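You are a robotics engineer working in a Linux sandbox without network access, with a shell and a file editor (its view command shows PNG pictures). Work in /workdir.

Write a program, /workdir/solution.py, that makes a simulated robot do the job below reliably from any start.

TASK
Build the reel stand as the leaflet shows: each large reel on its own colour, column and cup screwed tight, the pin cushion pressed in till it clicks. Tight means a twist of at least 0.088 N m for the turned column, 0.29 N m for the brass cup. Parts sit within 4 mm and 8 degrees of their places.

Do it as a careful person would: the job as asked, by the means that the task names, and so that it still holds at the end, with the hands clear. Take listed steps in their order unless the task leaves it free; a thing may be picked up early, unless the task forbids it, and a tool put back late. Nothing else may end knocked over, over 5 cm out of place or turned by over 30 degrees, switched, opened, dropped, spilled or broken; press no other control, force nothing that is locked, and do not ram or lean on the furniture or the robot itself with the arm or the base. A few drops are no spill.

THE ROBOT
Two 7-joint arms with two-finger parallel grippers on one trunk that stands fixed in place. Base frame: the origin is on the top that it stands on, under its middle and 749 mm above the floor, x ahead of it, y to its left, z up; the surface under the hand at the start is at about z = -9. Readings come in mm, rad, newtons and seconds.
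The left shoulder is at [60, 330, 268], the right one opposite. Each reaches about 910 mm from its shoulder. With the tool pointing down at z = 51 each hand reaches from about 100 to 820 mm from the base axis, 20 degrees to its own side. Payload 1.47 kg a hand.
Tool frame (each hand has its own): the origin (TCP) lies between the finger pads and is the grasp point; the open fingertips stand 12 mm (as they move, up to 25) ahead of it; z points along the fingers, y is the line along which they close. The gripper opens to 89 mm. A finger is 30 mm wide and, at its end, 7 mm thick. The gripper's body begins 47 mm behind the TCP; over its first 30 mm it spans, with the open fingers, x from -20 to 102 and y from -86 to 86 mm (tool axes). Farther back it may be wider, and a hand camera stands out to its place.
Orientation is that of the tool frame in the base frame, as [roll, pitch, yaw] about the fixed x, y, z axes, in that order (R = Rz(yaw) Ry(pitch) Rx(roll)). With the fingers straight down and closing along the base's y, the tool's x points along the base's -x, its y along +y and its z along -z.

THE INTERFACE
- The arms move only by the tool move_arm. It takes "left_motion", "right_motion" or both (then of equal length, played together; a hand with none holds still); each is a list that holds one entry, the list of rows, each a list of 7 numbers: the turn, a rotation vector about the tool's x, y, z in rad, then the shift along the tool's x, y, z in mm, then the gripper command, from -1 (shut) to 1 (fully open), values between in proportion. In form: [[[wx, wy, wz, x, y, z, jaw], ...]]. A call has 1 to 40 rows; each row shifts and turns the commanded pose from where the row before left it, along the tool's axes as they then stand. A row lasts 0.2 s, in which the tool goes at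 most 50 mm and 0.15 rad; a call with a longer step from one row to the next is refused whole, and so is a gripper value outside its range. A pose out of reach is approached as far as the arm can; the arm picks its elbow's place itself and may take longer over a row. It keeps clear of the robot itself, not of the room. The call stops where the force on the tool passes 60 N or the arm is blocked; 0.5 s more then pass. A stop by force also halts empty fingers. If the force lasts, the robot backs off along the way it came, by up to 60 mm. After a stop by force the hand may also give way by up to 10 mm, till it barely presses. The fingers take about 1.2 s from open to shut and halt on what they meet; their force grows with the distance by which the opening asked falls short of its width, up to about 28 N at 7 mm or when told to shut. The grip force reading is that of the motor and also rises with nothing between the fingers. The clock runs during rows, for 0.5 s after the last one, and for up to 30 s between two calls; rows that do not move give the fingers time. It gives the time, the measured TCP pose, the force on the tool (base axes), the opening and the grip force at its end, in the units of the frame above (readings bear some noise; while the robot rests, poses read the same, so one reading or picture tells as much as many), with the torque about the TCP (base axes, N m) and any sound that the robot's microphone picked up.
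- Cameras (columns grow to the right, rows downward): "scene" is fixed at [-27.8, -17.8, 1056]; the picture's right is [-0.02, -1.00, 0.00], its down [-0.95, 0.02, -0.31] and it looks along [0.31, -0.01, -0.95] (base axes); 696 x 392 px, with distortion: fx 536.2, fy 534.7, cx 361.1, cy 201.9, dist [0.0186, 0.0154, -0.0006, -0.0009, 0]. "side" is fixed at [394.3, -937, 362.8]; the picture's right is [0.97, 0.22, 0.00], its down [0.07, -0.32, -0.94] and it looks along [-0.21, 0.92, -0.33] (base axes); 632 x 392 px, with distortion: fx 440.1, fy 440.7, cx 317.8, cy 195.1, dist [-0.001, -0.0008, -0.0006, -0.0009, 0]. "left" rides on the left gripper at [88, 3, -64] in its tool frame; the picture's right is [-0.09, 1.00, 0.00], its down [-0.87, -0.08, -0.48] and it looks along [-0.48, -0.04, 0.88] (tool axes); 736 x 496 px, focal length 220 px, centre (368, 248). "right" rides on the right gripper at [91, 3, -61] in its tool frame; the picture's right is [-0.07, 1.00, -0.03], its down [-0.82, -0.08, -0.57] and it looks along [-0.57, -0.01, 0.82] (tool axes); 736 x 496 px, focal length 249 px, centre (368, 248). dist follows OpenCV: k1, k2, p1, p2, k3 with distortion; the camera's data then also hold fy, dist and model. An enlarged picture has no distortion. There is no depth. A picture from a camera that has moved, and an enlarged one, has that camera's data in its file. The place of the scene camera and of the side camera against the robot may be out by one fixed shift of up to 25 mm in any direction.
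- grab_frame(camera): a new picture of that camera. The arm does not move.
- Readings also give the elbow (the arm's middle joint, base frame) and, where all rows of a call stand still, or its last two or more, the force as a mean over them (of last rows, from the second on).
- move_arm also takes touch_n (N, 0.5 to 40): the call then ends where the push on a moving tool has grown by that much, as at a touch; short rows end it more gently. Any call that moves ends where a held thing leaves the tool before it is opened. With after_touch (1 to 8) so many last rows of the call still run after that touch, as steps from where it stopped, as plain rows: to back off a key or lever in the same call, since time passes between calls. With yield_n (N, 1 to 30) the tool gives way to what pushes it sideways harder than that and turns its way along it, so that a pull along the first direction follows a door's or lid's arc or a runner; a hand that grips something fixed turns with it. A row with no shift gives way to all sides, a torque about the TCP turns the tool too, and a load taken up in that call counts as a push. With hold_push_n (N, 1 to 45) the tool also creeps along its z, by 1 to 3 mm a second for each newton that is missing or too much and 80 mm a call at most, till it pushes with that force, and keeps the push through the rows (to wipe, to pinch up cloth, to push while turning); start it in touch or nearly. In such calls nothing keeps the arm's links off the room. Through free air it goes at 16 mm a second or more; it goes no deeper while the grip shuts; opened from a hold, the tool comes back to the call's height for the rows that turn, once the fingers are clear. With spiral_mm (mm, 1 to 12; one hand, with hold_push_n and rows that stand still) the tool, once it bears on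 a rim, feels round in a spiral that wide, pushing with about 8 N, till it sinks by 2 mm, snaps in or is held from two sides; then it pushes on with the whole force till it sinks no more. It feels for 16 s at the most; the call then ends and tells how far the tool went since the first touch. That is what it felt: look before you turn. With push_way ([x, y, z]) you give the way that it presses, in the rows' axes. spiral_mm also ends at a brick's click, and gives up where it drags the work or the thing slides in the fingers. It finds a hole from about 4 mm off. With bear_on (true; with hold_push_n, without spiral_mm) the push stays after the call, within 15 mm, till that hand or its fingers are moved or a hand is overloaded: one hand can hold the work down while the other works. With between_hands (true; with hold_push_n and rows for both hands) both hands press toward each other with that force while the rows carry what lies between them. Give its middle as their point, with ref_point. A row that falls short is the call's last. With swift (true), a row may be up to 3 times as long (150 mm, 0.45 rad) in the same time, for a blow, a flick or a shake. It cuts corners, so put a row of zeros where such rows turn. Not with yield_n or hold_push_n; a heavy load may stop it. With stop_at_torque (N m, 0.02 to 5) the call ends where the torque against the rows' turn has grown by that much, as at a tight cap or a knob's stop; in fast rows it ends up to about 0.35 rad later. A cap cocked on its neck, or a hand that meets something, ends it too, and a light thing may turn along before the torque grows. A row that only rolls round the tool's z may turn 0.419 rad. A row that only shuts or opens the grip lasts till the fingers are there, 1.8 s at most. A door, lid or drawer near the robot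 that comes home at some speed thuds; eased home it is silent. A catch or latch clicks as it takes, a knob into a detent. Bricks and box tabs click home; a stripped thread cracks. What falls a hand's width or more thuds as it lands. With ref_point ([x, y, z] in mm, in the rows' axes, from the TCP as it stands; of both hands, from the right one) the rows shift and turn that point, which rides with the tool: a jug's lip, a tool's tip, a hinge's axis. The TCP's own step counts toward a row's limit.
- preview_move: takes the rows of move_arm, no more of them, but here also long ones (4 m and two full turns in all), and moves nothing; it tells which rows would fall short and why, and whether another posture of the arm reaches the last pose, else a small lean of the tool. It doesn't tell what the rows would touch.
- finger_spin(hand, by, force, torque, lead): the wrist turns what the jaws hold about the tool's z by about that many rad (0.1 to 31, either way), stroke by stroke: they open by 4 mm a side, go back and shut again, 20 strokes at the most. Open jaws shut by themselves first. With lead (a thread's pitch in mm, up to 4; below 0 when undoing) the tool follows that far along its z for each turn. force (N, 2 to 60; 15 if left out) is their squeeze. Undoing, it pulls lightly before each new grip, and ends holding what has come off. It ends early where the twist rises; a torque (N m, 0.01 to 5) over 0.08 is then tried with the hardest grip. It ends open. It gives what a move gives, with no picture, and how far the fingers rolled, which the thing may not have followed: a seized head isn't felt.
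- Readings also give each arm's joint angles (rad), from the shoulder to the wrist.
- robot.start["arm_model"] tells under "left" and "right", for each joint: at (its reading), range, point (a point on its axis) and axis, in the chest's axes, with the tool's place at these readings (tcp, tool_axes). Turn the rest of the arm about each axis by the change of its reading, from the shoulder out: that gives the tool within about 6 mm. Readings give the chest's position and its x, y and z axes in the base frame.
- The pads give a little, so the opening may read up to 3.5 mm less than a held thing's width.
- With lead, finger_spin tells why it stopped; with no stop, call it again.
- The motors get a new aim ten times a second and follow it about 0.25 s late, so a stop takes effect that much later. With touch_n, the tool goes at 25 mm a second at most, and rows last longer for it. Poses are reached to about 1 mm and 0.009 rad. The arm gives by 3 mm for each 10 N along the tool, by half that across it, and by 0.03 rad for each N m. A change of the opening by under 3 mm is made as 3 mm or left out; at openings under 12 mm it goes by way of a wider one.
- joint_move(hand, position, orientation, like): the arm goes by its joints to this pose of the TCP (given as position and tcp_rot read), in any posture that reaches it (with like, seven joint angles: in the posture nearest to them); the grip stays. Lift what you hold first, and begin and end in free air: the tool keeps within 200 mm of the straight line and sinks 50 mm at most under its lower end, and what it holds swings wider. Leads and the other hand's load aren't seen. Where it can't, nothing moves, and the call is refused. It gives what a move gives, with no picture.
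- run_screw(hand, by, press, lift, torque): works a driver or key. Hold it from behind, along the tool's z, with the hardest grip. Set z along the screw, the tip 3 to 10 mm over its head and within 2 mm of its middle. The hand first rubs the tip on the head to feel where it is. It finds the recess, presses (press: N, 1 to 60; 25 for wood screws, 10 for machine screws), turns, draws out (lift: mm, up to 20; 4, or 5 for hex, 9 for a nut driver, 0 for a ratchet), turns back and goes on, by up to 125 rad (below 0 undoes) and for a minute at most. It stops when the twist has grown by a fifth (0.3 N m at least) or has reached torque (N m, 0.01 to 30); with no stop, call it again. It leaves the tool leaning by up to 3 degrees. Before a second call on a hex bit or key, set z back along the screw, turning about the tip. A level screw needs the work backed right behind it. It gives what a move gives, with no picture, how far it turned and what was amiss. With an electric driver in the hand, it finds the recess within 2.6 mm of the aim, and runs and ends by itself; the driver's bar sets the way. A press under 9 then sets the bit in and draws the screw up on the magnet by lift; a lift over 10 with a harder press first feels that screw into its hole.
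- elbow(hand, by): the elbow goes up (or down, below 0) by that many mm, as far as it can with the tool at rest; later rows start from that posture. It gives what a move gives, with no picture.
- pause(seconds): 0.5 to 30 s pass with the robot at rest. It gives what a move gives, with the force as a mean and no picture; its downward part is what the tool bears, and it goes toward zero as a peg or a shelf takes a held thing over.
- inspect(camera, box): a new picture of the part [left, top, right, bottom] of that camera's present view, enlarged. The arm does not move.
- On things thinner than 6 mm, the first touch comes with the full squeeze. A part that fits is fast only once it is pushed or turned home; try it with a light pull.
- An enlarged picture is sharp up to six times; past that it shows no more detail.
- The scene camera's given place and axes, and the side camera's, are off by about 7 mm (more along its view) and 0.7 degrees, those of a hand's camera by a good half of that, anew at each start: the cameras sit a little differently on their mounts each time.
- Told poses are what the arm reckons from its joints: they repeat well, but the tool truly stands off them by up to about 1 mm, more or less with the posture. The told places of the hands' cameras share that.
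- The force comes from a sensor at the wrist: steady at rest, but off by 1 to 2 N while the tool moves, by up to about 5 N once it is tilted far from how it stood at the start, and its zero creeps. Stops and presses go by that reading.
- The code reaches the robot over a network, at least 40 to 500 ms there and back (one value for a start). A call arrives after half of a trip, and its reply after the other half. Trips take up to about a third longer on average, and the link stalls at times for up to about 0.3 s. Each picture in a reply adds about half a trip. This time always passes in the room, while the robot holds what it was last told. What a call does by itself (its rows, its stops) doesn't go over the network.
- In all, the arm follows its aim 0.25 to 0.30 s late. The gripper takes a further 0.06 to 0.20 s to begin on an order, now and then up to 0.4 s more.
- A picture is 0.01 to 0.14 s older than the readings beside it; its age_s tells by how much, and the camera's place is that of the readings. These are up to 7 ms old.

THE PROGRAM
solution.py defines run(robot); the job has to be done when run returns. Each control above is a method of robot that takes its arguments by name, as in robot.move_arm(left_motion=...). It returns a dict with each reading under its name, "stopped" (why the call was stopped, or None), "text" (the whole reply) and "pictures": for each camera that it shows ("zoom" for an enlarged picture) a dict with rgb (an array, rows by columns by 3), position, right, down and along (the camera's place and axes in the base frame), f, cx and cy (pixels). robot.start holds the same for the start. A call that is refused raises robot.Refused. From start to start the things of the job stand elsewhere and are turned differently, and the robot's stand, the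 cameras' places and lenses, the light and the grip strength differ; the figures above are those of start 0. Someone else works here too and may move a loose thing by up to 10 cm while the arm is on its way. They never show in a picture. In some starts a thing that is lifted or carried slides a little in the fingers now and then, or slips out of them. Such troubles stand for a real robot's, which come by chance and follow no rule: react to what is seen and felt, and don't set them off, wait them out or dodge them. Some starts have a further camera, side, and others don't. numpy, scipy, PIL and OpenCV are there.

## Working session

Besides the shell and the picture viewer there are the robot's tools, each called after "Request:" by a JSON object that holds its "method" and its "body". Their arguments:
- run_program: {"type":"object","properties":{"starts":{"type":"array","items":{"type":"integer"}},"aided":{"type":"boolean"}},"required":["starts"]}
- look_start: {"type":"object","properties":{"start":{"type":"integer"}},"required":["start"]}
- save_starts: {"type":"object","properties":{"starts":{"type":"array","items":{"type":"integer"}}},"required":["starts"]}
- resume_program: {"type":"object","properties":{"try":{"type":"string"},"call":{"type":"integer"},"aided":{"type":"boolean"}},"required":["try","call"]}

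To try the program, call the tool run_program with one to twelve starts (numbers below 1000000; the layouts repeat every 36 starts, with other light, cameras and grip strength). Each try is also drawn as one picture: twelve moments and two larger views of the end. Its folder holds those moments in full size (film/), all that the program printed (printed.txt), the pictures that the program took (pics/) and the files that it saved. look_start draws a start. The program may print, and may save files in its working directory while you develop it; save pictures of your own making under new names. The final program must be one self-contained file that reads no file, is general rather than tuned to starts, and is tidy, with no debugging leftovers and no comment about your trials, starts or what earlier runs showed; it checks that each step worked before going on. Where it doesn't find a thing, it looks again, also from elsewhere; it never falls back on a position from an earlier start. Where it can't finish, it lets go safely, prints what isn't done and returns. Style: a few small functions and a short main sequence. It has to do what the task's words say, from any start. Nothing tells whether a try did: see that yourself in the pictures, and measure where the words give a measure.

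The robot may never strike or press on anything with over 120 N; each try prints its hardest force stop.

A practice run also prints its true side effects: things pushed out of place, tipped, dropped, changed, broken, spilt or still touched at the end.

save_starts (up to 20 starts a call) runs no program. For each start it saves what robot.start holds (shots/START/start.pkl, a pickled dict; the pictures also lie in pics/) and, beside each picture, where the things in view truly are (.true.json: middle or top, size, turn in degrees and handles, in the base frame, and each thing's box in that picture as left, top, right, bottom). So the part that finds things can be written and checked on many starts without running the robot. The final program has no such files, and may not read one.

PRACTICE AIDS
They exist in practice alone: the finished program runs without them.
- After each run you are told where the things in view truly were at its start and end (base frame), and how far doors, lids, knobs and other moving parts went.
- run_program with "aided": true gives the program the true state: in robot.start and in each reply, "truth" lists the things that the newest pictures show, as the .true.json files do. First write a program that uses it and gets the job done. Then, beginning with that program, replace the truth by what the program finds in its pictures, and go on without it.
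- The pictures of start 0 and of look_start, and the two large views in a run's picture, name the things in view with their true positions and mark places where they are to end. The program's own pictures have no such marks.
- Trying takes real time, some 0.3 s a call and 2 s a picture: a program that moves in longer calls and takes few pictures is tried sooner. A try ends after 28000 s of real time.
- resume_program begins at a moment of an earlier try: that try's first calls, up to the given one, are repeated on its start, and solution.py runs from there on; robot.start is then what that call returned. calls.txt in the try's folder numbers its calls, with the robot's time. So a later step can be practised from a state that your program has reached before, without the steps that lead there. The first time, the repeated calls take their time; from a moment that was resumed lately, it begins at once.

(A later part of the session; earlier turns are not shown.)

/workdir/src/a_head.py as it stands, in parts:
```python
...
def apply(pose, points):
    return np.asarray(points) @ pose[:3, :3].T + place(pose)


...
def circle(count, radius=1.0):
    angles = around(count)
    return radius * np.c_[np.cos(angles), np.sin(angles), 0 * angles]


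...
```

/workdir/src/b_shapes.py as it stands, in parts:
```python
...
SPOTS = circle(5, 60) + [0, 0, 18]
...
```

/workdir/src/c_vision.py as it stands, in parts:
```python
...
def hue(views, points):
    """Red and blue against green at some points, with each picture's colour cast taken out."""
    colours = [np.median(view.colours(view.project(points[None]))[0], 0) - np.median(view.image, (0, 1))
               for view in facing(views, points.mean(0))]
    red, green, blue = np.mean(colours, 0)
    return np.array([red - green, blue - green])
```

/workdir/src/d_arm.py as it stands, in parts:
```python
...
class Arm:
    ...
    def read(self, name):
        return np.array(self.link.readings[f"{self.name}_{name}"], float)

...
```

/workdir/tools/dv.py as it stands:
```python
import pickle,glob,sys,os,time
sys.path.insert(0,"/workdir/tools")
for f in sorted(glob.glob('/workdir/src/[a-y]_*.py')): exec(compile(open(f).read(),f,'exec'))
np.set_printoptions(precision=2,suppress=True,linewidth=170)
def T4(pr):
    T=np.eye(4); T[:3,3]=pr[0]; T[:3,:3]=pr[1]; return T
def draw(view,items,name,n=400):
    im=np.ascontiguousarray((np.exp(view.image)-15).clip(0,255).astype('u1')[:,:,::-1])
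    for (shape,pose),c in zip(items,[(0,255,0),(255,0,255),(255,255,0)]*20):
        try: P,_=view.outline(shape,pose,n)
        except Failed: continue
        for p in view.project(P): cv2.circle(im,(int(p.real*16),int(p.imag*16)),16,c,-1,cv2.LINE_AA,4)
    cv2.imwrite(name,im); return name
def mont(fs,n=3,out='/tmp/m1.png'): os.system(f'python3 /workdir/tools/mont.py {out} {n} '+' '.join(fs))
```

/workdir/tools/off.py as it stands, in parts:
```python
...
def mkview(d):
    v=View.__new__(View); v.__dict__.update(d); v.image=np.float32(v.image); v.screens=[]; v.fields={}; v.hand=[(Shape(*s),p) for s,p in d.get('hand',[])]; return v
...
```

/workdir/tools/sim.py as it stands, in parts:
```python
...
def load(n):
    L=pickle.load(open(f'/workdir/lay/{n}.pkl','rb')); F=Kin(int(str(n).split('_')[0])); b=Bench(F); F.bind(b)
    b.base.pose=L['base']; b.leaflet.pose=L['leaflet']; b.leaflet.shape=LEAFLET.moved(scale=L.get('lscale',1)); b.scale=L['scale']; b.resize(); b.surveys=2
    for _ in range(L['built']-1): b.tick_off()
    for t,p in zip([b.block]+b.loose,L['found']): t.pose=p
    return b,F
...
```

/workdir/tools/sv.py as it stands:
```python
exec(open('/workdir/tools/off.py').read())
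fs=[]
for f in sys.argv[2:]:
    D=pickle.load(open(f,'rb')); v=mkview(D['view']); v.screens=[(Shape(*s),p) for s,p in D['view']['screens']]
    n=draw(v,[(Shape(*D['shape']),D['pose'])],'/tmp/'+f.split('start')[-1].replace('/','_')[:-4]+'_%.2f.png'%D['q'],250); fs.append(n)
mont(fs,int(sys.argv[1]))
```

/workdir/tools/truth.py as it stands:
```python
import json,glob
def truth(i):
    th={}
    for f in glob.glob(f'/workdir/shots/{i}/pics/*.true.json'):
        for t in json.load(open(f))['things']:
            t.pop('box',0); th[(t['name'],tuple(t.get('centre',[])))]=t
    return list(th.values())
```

Request:
{"method": "run_program", "body": {"starts": [258,259,260,261,262,264,265,249], "aided": true}}

```text
start 258: the program ran to its end; ended at 1976 s after 1146 calls; force stops 0; side effects: none; picture: runs/042_start258/film.png
truly, at the start (base frame, mm): reel stand base middle [302.0, 23.0, 21.0], turned -74.0 degrees; large red reel middle [186.0, -314.0, 16.0], turned -90.0 degrees; large yellow reel middle [359.0, -343.0, 16.0], turned 164.0 degrees; large green reel middle [340.0, -131.0, 16.0], turned 12.0 degrees; large blue reel middle [473.0, -8.0, 16.0], turned -128.0 degrees; large pink reel middle [275.0, 192.0, 16.0], turned 103.0 degrees; upper tier middle [191.0, -161.0, 7.0], turned 150.0 degrees; brass pin middle [393.0, 414.0, 21.0], turned -71.0 degrees; small white reel middle [452.0, 354.0, 8.0], turned -167.0 degrees; brass pin middle [357.0, 406.0, 21.0], turned -14.0 degrees; small white reel middle [125.0, 221.0, 8.0], turned -8.0 degrees; brass pin middle [321.0, 398.0, 21.0], turned 127.0 degrees; small white reel middle [448.0, -333.0, 8.0], turned -80.0 degrees; brass pin middle [285.0, 389.0, 21.0], turned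 156.0 degrees; small white reel middle [184.0, 183.0, 8.0], turned -81.0 degrees; turned column middle [380.0, -188.0, 8.0], turned 86.0 degrees
truly, at the end (base frame, mm): reel stand base middle [309.0, 27.0, 21.0], turned -99.0 degrees; large red reel middle [250.0, 36.0, 34.0], turned 41.0 degrees; large yellow reel middle [283.0, -28.0, 34.0], turned -176.0 degrees; large green reel middle [353.0, -17.0, 34.0], turned 6.0 degrees; large blue reel middle [364.0, 54.0, 34.0], turned 151.0 degrees; large pink reel middle [300.0, 88.0, 34.0], turned 62.0 degrees; upper tier middle [310.0, 26.0, 99.0], turned -117.0 degrees; brass pin middle [270.0, 47.0, 111.0], turned -107.0 degrees; small white reel middle [271.0, 47.0, 116.0], turned -149.0 degrees; brass pin middle [331.0, 66.0, 111.0], turned 36.0 degrees; small white reel middle [351.0, 6.0, 116.0], turned -125.0 degrees; brass pin middle [349.0, 6.0, 111.0], turned 75.0 degrees; small white reel middle [331.0, 67.0, 116.0], turned -23.0 degrees; brass pin middle [88.0, -78.0, -3.0], turned 102.0 degrees; small white reel middle [289.0, -14.0, 116.0], turned -124.0 degrees; turned column middle [309.0, 27.0, 68.0], turned -24.0 degrees
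tier: dropped for practice
tier: the base is not where it was seen
pin: dropped for practice
small reel: the small reel does not go home
small reel: dropped for practice
The reel stand is built.

start 259: the program ran to its end; ended at 2356 s after 1414 calls; force stops 0; side effects: none; picture: runs/042_start259/film.png
truly, at the start (base frame, mm): reel stand base middle [314.0, -106.0, 26.0], turned -95.0 degrees; large red reel middle [514.0, 142.0, 21.0], turned 47.0 degrees; large yellow reel middle [177.0, 58.0, 21.0], turned -59.0 degrees; large green reel middle [428.0, -510.0, 21.0], turned 71.0 degrees; large blue reel middle [366.0, -439.0, 21.0], turned 159.0 degrees; large pink reel middle [449.0, 18.0, 21.0], turned -13.0 degrees; upper tier middle [143.0, -165.0, 13.0], turned 49.0 degrees; brass pin middle [374.0, -258.0, 26.0], turned 75.0 degrees; small white reel middle [383.0, -210.0, 14.0], turned 173.0 degrees; brass pin middle [375.0, -294.0, 26.0], turned 128.0 degrees; small white reel middle [343.0, -504.0, 14.0], turned 73.0 degrees; brass pin middle [376.0, -329.0, 26.0], turned 74.0 degrees; small white reel middle [369.0, 254.0, 14.0], turned -102.0 degrees; brass pin middle [377.0, -365.0, 26.0], turned -45.0 degrees; small white reel middle [76.0, 126.0, 14.0], turned 98.0 degrees; turned column middle [349.0, 31.0, 14.0], turned 117.0 degrees
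truly, at the end (base frame, mm): reel stand base middle [339.0, -79.0, 26.0], turned -96.0 degrees; large red reel middle [280.0, -73.0, 39.0], turned 24.0 degrees; large yellow reel middle [315.0, -133.0, 39.0], turned -107.0 degrees; large green reel middle [383.0, -120.0, 39.0], turned 137.0 degrees; large blue reel middle [389.0, -50.0, 39.0], turned 84.0 degrees; large pink reel middle [326.0, -22.0, 39.0], turned 21.0 degrees; upper tier middle [338.0, -80.0, 102.0], turned -96.0 degrees; brass pin middle [295.0, -75.0, 113.0], turned 64.0 degrees; small white reel middle [295.0, -75.0, 118.0], turned -104.0 degrees; brass pin middle [334.0, -123.0, 113.0], turned -150.0 degrees; small white reel middle [381.0, -85.0, 118.0], turned 8.0 degrees; brass pin middle [382.0, -85.0, 113.0], turned 64.0 degrees; small white reel middle [333.0, -122.0, 118.0], turned 180.0 degrees; brass pin middle [343.0, -37.0, 113.0], turned 52.0 degrees; small white reel middle [343.0, -36.0, 118.0], turned 173.0 degrees; turned column middle [339.0, -79.0, 71.0], turned -168.0 degrees
column: stopped (right hand): the held thing left the tool; the commanded pose is now the measured one
large reel: stopped (right hand): the held thing left the tool; the commanded pose is now the measured one
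large reel: dropped for practice
large reel: stopped (right hand): the held thing left the tool; the commanded pose is now the measured one
tier: dropped for practice
tier: the base is not where it was seen
tier: stopped in row 6 (right hand): the held thing left the tool; the commanded pose is now the measured one
small reel: dropped for practice
The reel stand is built.

start 260: the program ran to its end; ended at 2006 s after 1241 calls; force stops 0; side effects: none; picture: runs/042_start260/film.png
truly, at the start (base frame, mm): reel stand base middle [308.0, -30.0, 25.0], turned -83.0 degrees; large red reel middle [173.0, 374.0, 20.0], turned 31.0 degrees; large yellow reel middle [411.0, 156.0, 20.0], turned -65.0 degrees; large green reel middle [461.0, 1.0, 20.0], turned 176.0 degrees; large blue reel middle [574.0, -304.0, 20.0], turned 60.0 degrees; large pink reel middle [344.0, 263.0, 20.0], turned 130.0 degrees; upper tier middle [245.0, -231.0, 12.0], turned -60.0 degrees; brass pin middle [447.0, -86.0, 25.0], turned -32.0 degrees; small white reel middle [387.0, -210.0, 13.0], turned -138.0 degrees; brass pin middle [451.0, -121.0, 25.0], turned -55.0 degrees; small white reel middle [225.0, 264.0, 13.0], turned 69.0 degrees; brass pin middle [455.0, -156.0, 25.0], turned 1.0 degrees; small white reel middle [424.0, 109.0, 13.0], turned 45.0 degrees; brass pin middle [459.0, -191.0, 25.0], turned 110.0 degrees; small white reel middle [380.0, -318.0, 13.0], turned 126.0 degrees; turned column middle [244.0, 124.0, 13.0], turned -36.0 degrees
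truly, at the end (base frame, mm): reel stand base middle [309.0, -30.0, 25.0], turned -83.0 degrees; large red reel middle [250.0, -37.0, 38.0], turned -137.0 degrees; large yellow reel middle [298.0, -88.0, 38.0], turned -56.0 degrees; large green reel middle [361.0, -58.0, 38.0], turned 132.0 degrees; large blue reel middle [352.0, 10.0, 38.0], turned 111.0 degrees; large pink reel middle [285.0, 23.0, 38.0], turned 106.0 degrees; upper tier middle [310.0, -30.0, 100.0], turned 7.0 degrees; brass pin middle [267.0, -34.0, 111.0], turned -47.0 degrees; small white reel middle [268.0, -34.0, 116.0], turned -155.0 degrees; brass pin middle [315.0, -72.0, 111.0], turned 16.0 degrees; small white reel middle [352.0, -25.0, 116.0], turned -102.0 degrees; brass pin middle [353.0, -24.0, 111.0], turned -61.0 degrees; small white reel middle [315.0, -72.0, 116.0], turned -5.0 degrees; brass pin middle [305.0, 13.0, 111.0], turned 177.0 degrees; small white reel middle [304.0, 13.0, 116.0], turned -137.0 degrees; turned column middle [309.0, -30.0, 70.0], turned 89.0 degrees
cup: dropped for practice
pin: dropped for practice
pin: the pin is not where it was seen
pin: the pin is not seen in its place
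pin: the pin is not where it was seen
cushion: dropped for practice
cushion: the cushion does not click
The reel stand is built.

start 261: the program ran to its end; ended at 2959 s after 1492 calls; force stops 0; side effects: none; picture: runs/042_start261/film.png
truly, at the start (base frame, mm): reel stand base middle [258.0, 39.0, 23.0], turned -95.0 degrees; large red reel middle [142.0, 193.0, 18.0], turned 3.0 degrees; large yellow reel middle [471.0, -257.0, 18.0], turned -64.0 degrees; large green reel middle [133.0, -77.0, 18.0], turned 156.0 degrees; large blue reel middle [398.0, 24.0, 18.0], turned -142.0 degrees; large pink reel middle [171.0, -273.0, 18.0], turned -106.0 degrees; upper tier middle [309.0, -137.0, 11.0], turned -10.0 degrees; brass pin middle [431.0, -22.0, 23.0], turned 176.0 degrees; small white reel middle [403.0, 252.0, 12.0], turned -149.0 degrees; brass pin middle [423.0, -55.0, 23.0], turned 97.0 degrees; small white reel middle [356.0, 199.0, 12.0], turned -39.0 degrees; brass pin middle [416.0, -89.0, 23.0], turned 19.0 degrees; small white reel middle [245.0, 338.0, 12.0], turned 125.0 degrees; brass pin middle [409.0, -122.0, 23.0], turned 101.0 degrees; small white reel middle [362.0, -393.0, 12.0], turned 156.0 degrees; turned column middle [268.0, 193.0, 12.0], turned -67.0 degrees
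truly, at the end (base frame, mm): reel stand base middle [259.0, 40.0, 23.0], turned -95.0 degrees; large red reel middle [203.0, 45.0, 35.0], turned -56.0 degrees; large yellow reel middle [237.0, -12.0, 35.0], turned 13.0 degrees; large green reel middle [303.0, 2.0, 35.0], turned -172.0 degrees; large blue reel middle [308.0, 69.0, 35.0], turned -85.0 degrees; large pink reel middle [246.0, 96.0, 35.0], turned -39.0 degrees; upper tier middle [258.0, 39.0, 96.0], turned -5.0 degrees; brass pin middle [263.0, 81.0, 107.0], turned 141.0 degrees; small white reel middle [255.0, -2.0, 111.0], turned 93.0 degrees; brass pin middle [217.0, 43.0, 107.0], turned 140.0 degrees; small white reel middle [217.0, 43.0, 111.0], turned -83.0 degrees; brass pin middle [255.0, -2.0, 107.0], turned -152.0 degrees; small white reel middle [263.0, 80.0, 111.0], turned 174.0 degrees; brass pin middle [300.0, 36.0, 107.0], turned 73.0 degrees; small white reel middle [301.0, 37.0, 111.0], turned -99.0 degrees; turned column middle [259.0, 40.0, 67.0], turned -108.0 degrees
cup: the fingers did not get hold
pin: dropped for practice
pin: the pin is not where it was seen
pin: the pin does not go home
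pin: the pin does not go home
pin: the pin is not where it was seen
pin: the pin is not where it was seen
pin: the pin is not where it was seen
pin: the pin is not where it was seen
pin: the pin is not where it was seen
pin: the pin is not where it was seen
small reel: dropped for practice
The reel stand is built.

start 262: the program crashed; ended at 541 s after 384 calls; force stops 0; side effects: none; picture: runs/042_start262/film.png
truly, at the start (base frame, mm): reel stand base middle [314.0, 69.0, 23.0], turned -17.0 degrees; large red reel middle [343.0, -238.0, 18.0], turned -180.0 degrees; large yellow reel middle [219.0, 333.0, 18.0], turned 83.0 degrees; large green reel middle [392.0, 483.0, 18.0], turned 167.0 degrees; large blue reel middle [449.0, 205.0, 18.0], turned 58.0 degrees; large pink reel middle [526.0, -275.0, 18.0], turned -43.0 degrees; upper tier middle [297.0, -153.0, 10.0], turned -102.0 degrees; brass pin middle [445.0, -98.0, 23.0], turned -42.0 degrees; small white reel middle [458.0, -54.0, 11.0], turned -50.0 degrees; brass pin middle [434.0, -131.0, 23.0], turned 153.0 degrees; small white reel middle [274.0, 286.0, 11.0], turned -46.0 degrees; brass pin middle [423.0, -163.0, 23.0], turned -30.0 degrees; small white reel middle [528.0, 202.0, 11.0], turned 157.0 degrees; brass pin middle [412.0, -196.0, 23.0], turned 178.0 degrees; small white reel middle [344.0, -326.0, 11.0], turned -91.0 degrees; turned column middle [163.0, 147.0, 11.0], turned 95.0 degrees
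truly, at the end (base frame, mm): reel stand base middle [314.0, 69.0, 23.0], turned -17.0 degrees; large red reel middle [297.0, 14.0, 35.0], turned -73.0 degrees; large yellow reel middle [362.0, 37.0, 35.0], turned 80.0 degrees; large green reel middle [383.0, 288.0, 12.0], turned 77.0 degrees; large blue reel middle [449.0, 205.0, 18.0], turned 58.0 degrees; large pink reel middle [526.0, -275.0, 18.0], turned -43.0 degrees; upper tier middle [297.0, -153.0, 10.0], turned -102.0 degrees; brass pin middle [445.0, -98.0, 23.0], turned -42.0 degrees; small white reel middle [458.0, -54.0, 11.0], turned -50.0 degrees; brass pin middle [434.0, -131.0, 23.0], turned 153.0 degrees; small white reel middle [274.0, 286.0, 11.0], turned -46.0 degrees; brass pin middle [423.0, -163.0, 23.0], turned -30.0 degrees; small white reel middle [528.0, 202.0, 11.0], turned 157.0 degrees; brass pin middle [412.0, -196.0, 23.0], turned 178.0 degrees; small white reel middle [344.0, -326.0, 11.0], turned -91.0 degrees; turned column middle [314.0, 69.0, 67.0], turned -163.0 degrees
large reel: dropped for practice
  return _methods._mean(a, axis=axis, dtype=dtype,
  ret = ret.dtype.type(ret / rcount)
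Traceback (most recent call last):
  File "solution.py", line 1404, in run
    build(bench)
    ~~~~~^^^^^^^
  File "solution.py", line 1395, in build
    add_part(bench, bench.loose[0])
    ~~~~~~~~^^^^^^^^^^^^^^^^^^^^^^^
  File "solution.py", line 1448, in g
    try: r = f(*a, **k)
             ~^^^^^^^^^
  File "solution.py", line 1448, in g
    try: r = f(*a, **k)
             ~^^^^^^^^^
  File "solution.py", line 1360, in add_part
    survey(bench)
    ~~~~~~^^^^^^^
  File "solution.py", line 1448, in g
    try: r = f(*a, **k)
             ~^^^^^^^^^
  File "solution.py", line 1022, in survey
    share_out(bench, views)
    ~~~~~~~~~^^^^^^^^^^^^^^
  File "solution.py", line 998, in share_out
    reels = [hue(views, one.middle + ring + [0, 0, one.height / 2]) for one in found]
             ~~~^^^^^^^^^^^^^^^^^^^^^^^^^^^^^^^^^^^^^^^^^^^^^^^^^^^
  File "solution.py", line 415, in hue
    red, green, blue = np.mean(colours, 0)
    ^^^^^^^^^^^^^^^^
TypeError: cannot unpack non-iterable numpy.float64 object

start 264: the program ran to its end; ended at 1559 s after 963 calls; force stops 0; side effects: none; picture: runs/042_start264/film.png
truly, at the start (base frame, mm): reel stand base middle [278.0, 111.0, 29.0], turned -96.0 degrees; large red reel middle [254.0, -95.0, 23.0], turned -172.0 degrees; large yellow reel middle [173.0, -81.0, 23.0], turned 73.0 degrees; large green reel middle [94.0, 77.0, 23.0], turned -169.0 degrees; large blue reel middle [177.0, 418.0, 23.0], turned 172.0 degrees; large pink reel middle [422.0, 131.0, 23.0], turned -23.0 degrees; upper tier middle [410.0, -321.0, 15.0], turned 63.0 degrees; brass pin middle [378.0, -40.0, 29.0], turned 69.0 degrees; small white reel middle [393.0, 350.0, 16.0], turned -165.0 degrees; brass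 pin middle [389.0, -77.0, 29.0], turned -159.0 degrees; small white reel middle [388.0, 292.0, 16.0], turned 167.0 degrees; brass pin middle [401.0, -114.0, 29.0], turned -102.0 degrees; small white reel middle [172.0, -163.0, 16.0], turned -78.0 degrees; brass pin middle [412.0, -151.0, 29.0], turned 158.0 degrees; small white reel middle [321.0, 431.0, 16.0], turned -141.0 degrees; turned column middle [292.0, 327.0, 16.0], turned -161.0 degrees
truly, at the end (base frame, mm): reel stand base middle [278.0, 112.0, 29.0], turned -98.0 degrees; large red reel middle [215.0, 121.0, 43.0], turned -128.0 degrees; large yellow reel middle [250.0, 54.0, 43.0], turned 81.0 degrees; large green reel middle [324.0, 67.0, 43.0], turned 118.0 degrees; large blue reel middle [336.0, 141.0, 43.0], turned -137.0 degrees; large pink reel middle [267.0, 176.0, 43.0], turned -101.0 degrees; upper tier middle [279.0, 112.0, 112.0], turned 78.0 degrees; brass pin middle [233.0, 121.0, 124.0], turned 97.0 degrees; small white reel middle [268.0, 66.0, 129.0], turned 141.0 degrees; brass pin middle [269.0, 66.0, 124.0], turned -135.0 degrees; small white reel middle [234.0, 121.0, 129.0], turned -154.0 degrees; brass pin middle [325.0, 102.0, 124.0], turned -63.0 degrees; small white reel middle [326.0, 102.0, 129.0], turned -15.0 degrees; brass pin middle [288.0, 158.0, 124.0], turned -157.0 degrees; small white reel middle [289.0, 159.0, 129.0], turned -12.0 degrees; turned column middle [278.0, 112.0, 78.0], turned -152.0 degrees
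large reel: the fingers did not get hold
small reel: dropped for practice
The reel stand is built.

start 265: the program ran to its end; ended at 1678 s after 1024 calls; force stops 0; side effects: none; picture: runs/042_start265/film.png
truly, at the start (base frame, mm): reel stand base middle [290.0, 93.0, 26.0], turned -79.0 degrees; large red reel middle [451.0, 209.0, 21.0], turned 34.0 degrees; large yellow reel middle [437.0, -178.0, 21.0], turned -131.0 degrees; large green reel middle [333.0, 354.0, 21.0], turned 101.0 degrees; large blue reel middle [391.0, -213.0, 21.0], turned -109.0 degrees; large pink reel middle [118.0, 60.0, 21.0], turned -28.0 degrees; upper tier middle [158.0, -111.0, 13.0], turned -109.0 degrees; brass pin middle [357.0, -39.0, 26.0], turned 88.0 degrees; small white reel middle [335.0, -251.0, 14.0], turned 160.0 degrees; brass pin middle [362.0, -73.0, 26.0], turned 1.0 degrees; small white reel middle [255.0, 276.0, 14.0], turned -54.0 degrees; brass pin middle [368.0, -108.0, 26.0], turned 36.0 degrees; small white reel middle [445.0, 355.0, 14.0], turned -53.0 degrees; brass pin middle [373.0, -142.0, 26.0], turned 87.0 degrees; small white reel middle [188.0, 368.0, 14.0], turned 83.0 degrees; turned column middle [486.0, 454.0, 14.0], turned 108.0 degrees
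truly, at the end (base frame, mm): reel stand base middle [291.0, 93.0, 26.0], turned -79.0 degrees; large red reel middle [234.0, 82.0, 39.0], turned 77.0 degrees; large yellow reel middle [284.0, 36.0, 39.0], turned -28.0 degrees; large green reel middle [344.0, 68.0, 39.0], turned 82.0 degrees; large blue reel middle [331.0, 135.0, 39.0], turned -117.0 degrees; large pink reel middle [263.0, 144.0, 39.0], turned -3.0 degrees; upper tier middle [292.0, 93.0, 101.0], turned -79.0 degrees; brass pin middle [290.0, 30.0, 81.0], turned 146.0 degrees; small white reel middle [284.0, 135.0, 116.0], turned -98.0 degrees; brass pin middle [250.0, 84.0, 111.0], turned 57.0 degrees; small white reel middle [250.0, 84.0, 116.0], turned -49.0 degrees; brass pin middle [300.0, 51.0, 111.0], turned 1.0 degrees; small white reel middle [334.0, 101.0, 116.0], turned -69.0 degrees; brass pin middle [284.0, 135.0, 111.0], turned 152.0 degrees; small white reel middle [301.0, 50.0, 116.0], turned -145.0 degrees; turned column middle [291.0, 93.0, 71.0], turned -125.0 degrees
pin: dropped for practice
pin: the pin does not go home
The reel stand is built.

start 249: the program ran to its end; ended at 1753 s after 1180 calls; force stops 0; side effects: none; picture: runs/042_start249/film.png
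truly, at the start (base frame, mm): reel stand base middle [271.0, -73.0, 25.0], turned -101.0 degrees; large red reel middle [337.0, 144.0, 20.0], turned 91.0 degrees; large yellow reel middle [325.0, 241.0, 20.0], turned 102.0 degrees; large green reel middle [274.0, -381.0, 20.0], turned -21.0 degrees; large blue reel middle [432.0, -141.0, 20.0], turned -26.0 degrees; large pink reel middle [219.0, 174.0, 20.0], turned 120.0 degrees; upper tier middle [213.0, -256.0, 12.0], turned 70.0 degrees; brass pin middle [423.0, -246.0, 25.0], turned 69.0 degrees; small white reel middle [482.0, -200.0, 13.0], turned -73.0 degrees; brass pin middle [418.0, -281.0, 25.0], turned -135.0 degrees; small white reel middle [151.0, 94.0, 13.0], turned 127.0 degrees; brass pin middle [413.0, -316.0, 25.0], turned -145.0 degrees; small white reel middle [53.0, 226.0, 13.0], turned -162.0 degrees; brass pin middle [408.0, -351.0, 25.0], turned -53.0 degrees; small white reel middle [174.0, -463.0, 13.0], turned -3.0 degrees; turned column middle [428.0, -10.0, 13.0], turned 178.0 degrees
truly, at the end (base frame, mm): reel stand base middle [269.0, -70.0, 25.0], turned -102.0 degrees; large red reel middle [211.0, -58.0, 38.0], turned 163.0 degrees; large yellow reel middle [240.0, -121.0, 38.0], turned 2.0 degrees; large green reel middle [308.0, -114.0, 38.0], turned -85.0 degrees; large blue reel middle [322.0, -47.0, 38.0], turned 150.0 degrees; large pink reel middle [263.0, -11.0, 38.0], turned 50.0 degrees; upper tier middle [269.0, -70.0, 101.0], turned 78.0 degrees; brass pin middle [227.0, -61.0, 111.0], turned 45.0 degrees; small white reel middle [260.0, -112.0, 116.0], turned -55.0 degrees; brass pin middle [260.0, -112.0, 111.0], turned -63.0 degrees; small white reel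 middle [228.0, -61.0, 116.0], turned 120.0 degrees; brass pin middle [311.0, -79.0, 111.0], turned -163.0 degrees; small white reel middle [311.0, -79.0, 116.0], turned -84.0 degrees; brass pin middle [279.0, -28.0, 111.0], turned -18.0 degrees; small white reel middle [279.0, -27.0, 116.0], turned -99.0 degrees; turned column middle [269.0, -70.0, 70.0], turned 81.0 degrees
large reel: the large reel does not go home
large reel: dropped for practice
pin: stopped in row 4 (right hand): the held thing left the tool; the commanded pose is now the measured one
pin: stopped in row 1 (right hand): the held thing left the tool; the commanded pose is now the measured one
cushion: dropped for practice
cushion: the cushion does not click
The reel stand is built.
```

```bash
cd /workdir && R=runs/042_start; grep -h "seated pin" runs/0[34]*/log.txt | awk '{print $5}' | sort -n | head -30 | tr '\n' ' '; echo; for k in large small cup cushion column; do echo $k $(grep -h "seated $k" runs/0[34]*/log.txt | sed 's/.* q //' | cut -c1-4 | sort -n | head -8); done; for n in 258 265 260 261; do echo == $n; W=175 tools/lg $n 'DROP pin' 400 | grep -E 'DROP|survey|FAILED in (locate|take|insert|check)|PART|seated|HOLD' | grep -v 'dropped for' | sed 's/survey base.*block \[[^]]*\];//; s/; small.*//' | sed '/PART small/,$d' | cut -c1-125; done
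```

```text
0.69 0.81 0.87 0.88 0.90 0.90 0.91 0.91 0.92 0.92 0.93 0.93 0.93 0.94 0.94 0.94 0.94 0.94 0.94 0.94 0.94 0.94 0.94 0.94 0.94 0.94 0.95 0.95 0.95 0.95 
large 0.75 0.77 0.82 0.85 0.85 0.86 0.86 0.87
small 0.69 0.70 0.75 0.76 0.80 0.83 0.83 0.86
cup 0.92 0.92 0.92 0.92 0.92 0.93 0.93 0.93
cushion 0.83 0.91 0.91 0.91 0.92 0.93 0.93 0.93
column 0.85 0.86 0.86 0.87 0.87 0.88 0.88 0.89
== 258
729 DROP pin [287.2 383.6 239.2]
768  pin [287 388  21]; pin [322 398  21]; pin [358 406  21]; pin [394 415  21]
799    seated pin q 0.69 [ 1.1  0.1 -4.2  4.2] TRUE brass pin d [ -3.7 -10.7  12. ] tilt 0
799 PART pin t 1370.8 cpu 293
825    seated pin q 0.96 [0.3 0.8 1.4 6.2] TRUE brass pin d [ 0.2  0.3 -0. ] tilt 0
825 PART pin t 1415.0 cpu 299
850    seated pin q 0.96 [-0.7  0.1  0.3  3.4] TRUE brass pin d [ 0.2  0.3 -0. ] tilt 0
850 PART pin t 1456.2 cpu 304
875    seated pin q 0.95 [ 0.1 -1.2 -2.4  3.9] TRUE brass pin d [ 0.9  0.1 -0. ] tilt 0
== 265
583 DROP pin [289.2  31.4 275.9]
624  pin [362 -74  26]; pin [ 368 -109   26]; pin [ 373 -143   26]; pin None
652    seated pin q 0.87 [  1.1   0.2  -1.4 -19.7] TRUE brass pin d [-0.5 -0.7 -0.6] tilt 0
652 PART pin t 1043.1 cpu 155
675    seated pin q 0.94 [ -0.6  -0.9  -1.9 -28.4] TRUE brass pin d [ 0.9  0.3 -0.6] tilt 0
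675 PART pin t 1078.7 cpu 161
702    seated pin q 0.96 [-0.8 -0.1  0.8  1. ] TRUE brass pin d [-0.   0.5 -0.6] tilt 0
702 PART pin t 1123.6 cpu 166
740  pin [336 103 123]
765    HOLD pin q 0.82 foot [-0.  -0.1  5.7] tilt [-0.   0.6  0. ] TRUE brass pin d [-1.7  7.1 -5.9] tilt 0
774    HOLD pin q 0.79 foot [-8.1 -0.3  4.8] tilt [ 0.  -6.9 -0. ] TRUE brass pin d [-1.6  7.6 -4.8] tilt 0
775 FAILED in insert the pin does not go home q 0.79
818  pin [351 212  21]
845    seated pin q 0.95 [ 0.  -0.  -0.9  7.5] TRUE brass pin d [-0.5  0.3 -0.6] tilt 0
== 260
708 DROP pin [399.8 -71.4 244.3]
748  pin [ 454 -152   25]; pin [ 458 -191   25]
752 FAILED in locate the pin is not where it was seen q 0.35
789  pin [353 -27 111]; pin [ 458 -192   25]
795 FAILED in check_seated the pin is not seen in its place q 0.23
834  pin [449 -85  25]; pin [ 458 -191   25]
839 FAILED in locate the pin is not where it was seen q 0.20
878  pin [399 -71  20]; pin [ 458 -191   25]
901    seated pin q 0.96 [-0.2 -0.2 -0.3  2.2] TRUE brass pin d [ 0.7  0.3 -0.5] tilt 0
901 PART pin t 1425.4 cpu 399
925    seated pin q 0.94 [-0.1 -0.7 -0.3  0.8] TRUE brass pin d [ 0.8  0.2 -0.5] tilt 0
== 261
629 DROP pin [262.2  10.6 293. ]
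668  pin [432 -26  23]; pin [424 -55  23]; pin [417 -89  23]; pin [ 410 -122   23]
677 FAILED in locate the pin is not where it was seen q 0.17
715  pin [424 -55  23]; pin [419 -89  23]; pin [454 -22  18]; pin [ 410 -122   23]
743    seated pin q 0.95 [-0.7 -0.2  0.7 -0.4] TRUE brass pin d [ 0.5 -0.4  0.2] tilt 0
743 PART pin t 1399.0 cpu 290
762    HOLD pin q 0.96 foot [-0.2 -0.1  0.5] tilt [0.  0.9 0. ] TRUE brass pin d [-0.6 -0.3  0.2] tilt 0
769    HOLD pin q 0.95 foot [ 0.   0.1 -0.3] tilt [ 0.  -0.2  0. ] TRUE brass pin d [-0.  -1.   0.1] tilt 1
770 FAILED in insert the pin does not go home q 0.95
813  pin [298 -89  18]; pin [426 -57  23]; pin [ 410 -122   23]
832    HOLD pin q 0.94 foot [-2.8  0.1  3.8] tilt [-0.   3.3  0. ] TRUE brass pin d [-0.7  3.4  3.5] tilt 1
839    HOLD pin q 0.92 foot [ 2.6 -0.2 -2.3] tilt [ 0.  -1.3  0. ] TRUE brass pin d [-1.1  1.2  1. ] tilt 3
840 FAILED in insert the pin does not go home q 0.92
883  pin [ 287 -112   18]; pin [424 -59  23]; pin [ 410 -122   23]
904    HOLD pin q 0.70 foot [-6.5 -0.1 -0.6] tilt [-0.  -1.6 -0. ] TRUE brass pin d [-0.5  0.5 -0.4] tilt 2
915    seated pin q 0.94 [-0.1 -0.  -1.2  1.8] TRUE brass pin d [-0.2 -1.2  0.2] tilt 0
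915 PART pin t 1790.1 cpu 392
923 FAILED in locate the pin is not where it was seen q 0.25
961  pin [ 410 -122   23]; pin [426 -56  23]
985    seated pin q 0.95 [ 0.8 -0.1 -1.3  0.5] TRUE brass pin d [-0.5  0.3  0.2] tilt 0
985 PART pin t 1938.3 cpu 440
989 FAILED in locate the pin is not where it was seen q 0.29
1027  pin [419 -88  23]
1031 FAILED in locate the pin is not where it was seen q 0.19
1068  pin [432 -26  23]
1072 FAILED in locate the pin is not where it was seen q 0.20
1109  pin [426 -57  23]
1114 FAILED in locate the pin is not where it was seen q 0.17
1151  pin [ 411 -121   23]
1155 FAILED in locate the pin is not where it was seen q 0.26
1192  pin [270 -13 100]T89
1232    HOLD pin q 0.94 foot [ 1.8 -0.   1. ] tilt [-0.   1.9  0. ] TRUE brass pin d [-1.   0.5  0.9] tilt 180
1243    seated pin q 0.95 [ -0.3   1.2  -2.5 -20.6] TRUE brass pin d [-1.1  0.2  0.2] tilt 180
```

```bash
cd /workdir && R=runs/042_start; awk '$1>=768 && $1<=799' ${R}258/log.txt | cut -c1-150; grep -E "survey|YAWS" ${R}258/log.txt | cut -c1-40,41-150 | sed 's/block.*//' ; python3 tools/sv.py 3 ${R}258/v0799_seated.pkl $(grep -H "seated pin q 0.81" runs/0[34]*/log.txt | sed -E 's/log.txt:([0-9]+).*/v0\1_seated.pkl/') $(grep -H "seated small reel q 0.\(69\|70\)" runs/0[34]*/log.txt | sed -E 's/log.txt:([0-9]+).*/v*\1_seated.pkl/') runs/035_start199/v*check_seated_bad.pkl $(ls ${R}258/v*seated.pkl | tail -3|head -1); cat > /tmp/t5.py <<'E'
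exec(open('/workdir/tools/off.py').read())
import glob
np.set_printoptions(precision=2,suppress=True,linewidth=200)
for f in sorted(glob.glob('runs/04[02]*/sv[1-5].pkl')):
    D=pickle.load(open(f,'rb'))
    if D['built']>7 or D['built']<3: continue
    V=[mkview(d) for d in D['views']]
    print(f[14:],D['built'],*[np.array([hue(V,apply(D['base'],(circle(12,r)+s+[0,0,z])*D['scale']))[0] for s in SPOTS]) for r,z in ((12,0),(10,44),(10,30))])
E
python3 /tmp/t5.py
```

```text
768 survey base [ 308.6   27.4 -116.9] block [340 402   3]; pin [287 388  21]; pin [322 398  21]; pin [358 406  21]; pin [394 415  21]; small [185 184
777   hover the pin left [287.3 388.4  45.3] tilt 0.00 rank 0 cost 4.7 of 215 (0,)
778    locate pin l q 0.70 at [277.1 380.8  -1.7] moved [-10.2  -7.6] 3.9
782    took 6.7 of 7.0 off [ 0.3 -0.8  0.2]
789   hover the pin's place left [288.2 -13.2 135.3] tilt 0.01 rank 0 cost 1.8 of 9 ()
790    hold pin TRUE brass pin d [-4.3 -9.8 14.8] tilt 1 x [-0.4 -0.9  0. ]
791    locate tier l q 0.93 at [308.6  27.5  85.4] moved [-0.   0.2] -0.0
794       l p [288.0, -13.6, 132.0] j7 -1.091 F [1.7, 0.3, 0.5] Tz -0.02 o 6.7 g 27.5   touch
796    inserted [ 0.1 -0.5 -3.3]
797    locate tier l q 0.87 at [308.4  27.7  85.4] moved [-0.2  0.2] -0.4
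799    seated pin q 0.69 [ 1.1  0.1 -4.2  4.2] TRUE brass pin d [ -3.7 -10.7  12. ] tilt 0
799 PART pin t 1370.8 cpu 293
102 survey base [ 302.3   23.7 -164.2] 
258    YAWS [('reel ', [304.0, 25.0, 21.0], -75.0), ('upper', [191.0, -161.0, 7.0], 150.0), ('turne', [304.0, 25.0, 68.0], -1.0)]
454 survey base [ 304.9   25.7 -165.5] 
513 survey base [305.9  24.9 -92.5] 
551    YAWS [('reel ', [304.0, 26.0, 21.0], -75.0), ('upper', [305.0, 26.0, 100.0], -94.0), ('turne', [304.0, 26.0, 68.0], -1.0)]
712    YAWS [('reel ', [308.0, 28.0, 21.0], -98.0), ('upper', [308.0, 27.0, 99.0], -117.0), ('turne', [308.0, 28.0, 68.0], -24.0)]
768 survey base [ 308.6   27.4 -116.9] 
955 survey base [ 308.2   27.4 -117.5] 
1112    YAWS [('reel ', [309.0, 27.0, 21.0], -99.0), ('upper', [310.0, 26.0, 99.0], -117.0), ('turne', [309.0, 27.0, 68.0], -24.0)]
213/sv2.pkl 3 [ 0.86 -0.01 -0.46 -0.41  0.23] [ 0.73  0.05 -0.23 -0.31  0.22] [ 0.61  0.03 -0.37 -0.4   0.23]
213/sv3.pkl 7 [ 0.79  0.12 -0.29 -0.23  0.31] [ 0.74 -0.01 -0.41 -0.32  0.18] [ 0.55 -0.01 -0.26 -0.29  0.17]
213/sv4.pkl 7 [ 0.79  0.13 -0.27 -0.17  0.27] [ 0.73 -0.   -0.41 -0.33  0.18] [ 0.57 -0.   -0.26 -0.31  0.16]
213/sv5.pkl 7 [ 0.79  0.13 -0.23 -0.1   0.3 ] [ 0.73 -0.01 -0.41 -0.32  0.18] [ 0.61 -0.   -0.25 -0.3   0.16]
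248/sv2.pkl 3 [ 0.9   0.03 -0.42 -0.36  0.2 ] [ 0.85  0.07 -0.28 -0.01  0.16] [ 0.68  0.03 -0.43 -0.36  0.19]
250/sv3.pkl 3 [ 0.8  -0.   -0.37 -0.31  0.19] [ 0.79  0.05 -0.12 -0.26  0.18] [ 0.62  0.01 -0.28 -0.32  0.19]
252/sv3.pkl 4 [ 0.91  0.15 -0.35 -0.26  0.21] [ 0.78  0.02 -0.3  -0.1   0.21] [ 0.66  0.03 -0.36 -0.27  0.19]
252/sv4.pkl 5 [ 0.91  0.15 -0.03 -0.24  0.21] [ 0.78  0.02 -0.36 -0.08  0.22] [ 0.68  0.03 -0.3  -0.27  0.21]
252/sv5.pkl 6 [ 0.93  0.18 -0.19 -0.12  0.21] [ 0.76  0.02 -0.35 -0.27  0.26] [ 0.62  0.03 -0.3  -0.23  0.18]
253/sv3.pkl 5 [ 0.93  0.14 -0.3  -0.36  0.19] [ 0.79 -0.03 -0.47 -0.37  0.09] [ 0.61 -0.03 -0.42 -0.31  0.13]
253/sv4.pkl 7 [ 0.95  0.12 -0.24 -0.22  0.19] [ 0.78 -0.05 -0.47 -0.43  0.14] [ 0.63 -0.04 -0.42 -0.3   0.12]
254/sv3.pkl 6 [ 0.65  0.05 -0.38 -0.32  0.32] [ 0.87 -0.03 -0.49 -0.34  0.35] [ 0.77 -0.03 -0.46 -0.21  0.32]
254/sv4.pkl 7 [ 0.69  0.05 -0.39 -0.27  0.3 ] [ 0.87 -0.04 -0.49 -0.34  0.21] [ 0.79 -0.03 -0.45 -0.14  0.17]
254/sv5.pkl 7 [ 0.58  0.06 -0.44 -0.25  0.28] [ 0.86 -0.04 -0.48 -0.34  0.21] [ 0.75 -0.02 -0.44 -0.21  0.18]
255/sv2.pkl 4 [ 0.91  0.21 -0.37 -0.32  0.16] [ 0.7   0.03 -0.38 -0.32  0.1 ] [ 0.59  0.03 -0.39 -0.33  0.15]
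257/sv4.pkl 7 [ 0.93  0.21 -0.1  -0.07  0.46] [ 0.88  0.03 -0.4  -0.35  0.21] [ 0.7   0.03 -0.39 -0.27  0.18]
249/sv3.pkl 5 [ 0.87  0.16 -0.29 -0.28  0.12] [ 0.61 -0.   -0.38 -0.24  0.1 ] [ 0.51 -0.   -0.34 -0.29  0.12]
258/sv2.pkl 7 [ 0.93  0.25 -0.2  -0.16  0.41] [ 0.9   0.09 -0.35 -0.35  0.24] [ 0.84  0.09 -0.29 -0.31  0.22]
258/sv3.pkl 7 [ 0.26 -0.23  0.21  0.24  0.21] [ 0.2  -0.33 -0.14  0.26  0.18] [ 0.2  -0.15 -0.13  0.25  0.19]
259/sv3.pkl 4 [ 0.67  0.13 -0.38 -0.33  0.22] [ 0.68 -0.01 -0.29 -0.23  0.22] [ 0.6  -0.   -0.37 -0.32  0.22]
259/sv4.pkl 4 [ 0.67  0.13 -0.38 -0.33  0.22] [ 0.68 -0.01 -0.27 -0.22  0.21] [ 0.52 -0.   -0.37 -0.3   0.22]
259/sv5.pkl 5 [ 0.61  0.12 -0.32 -0.33  0.22] [ 0.67  0.   -0.37 -0.24  0.19] [ 0.51  0.   -0.35 -0.33  0.22]
```

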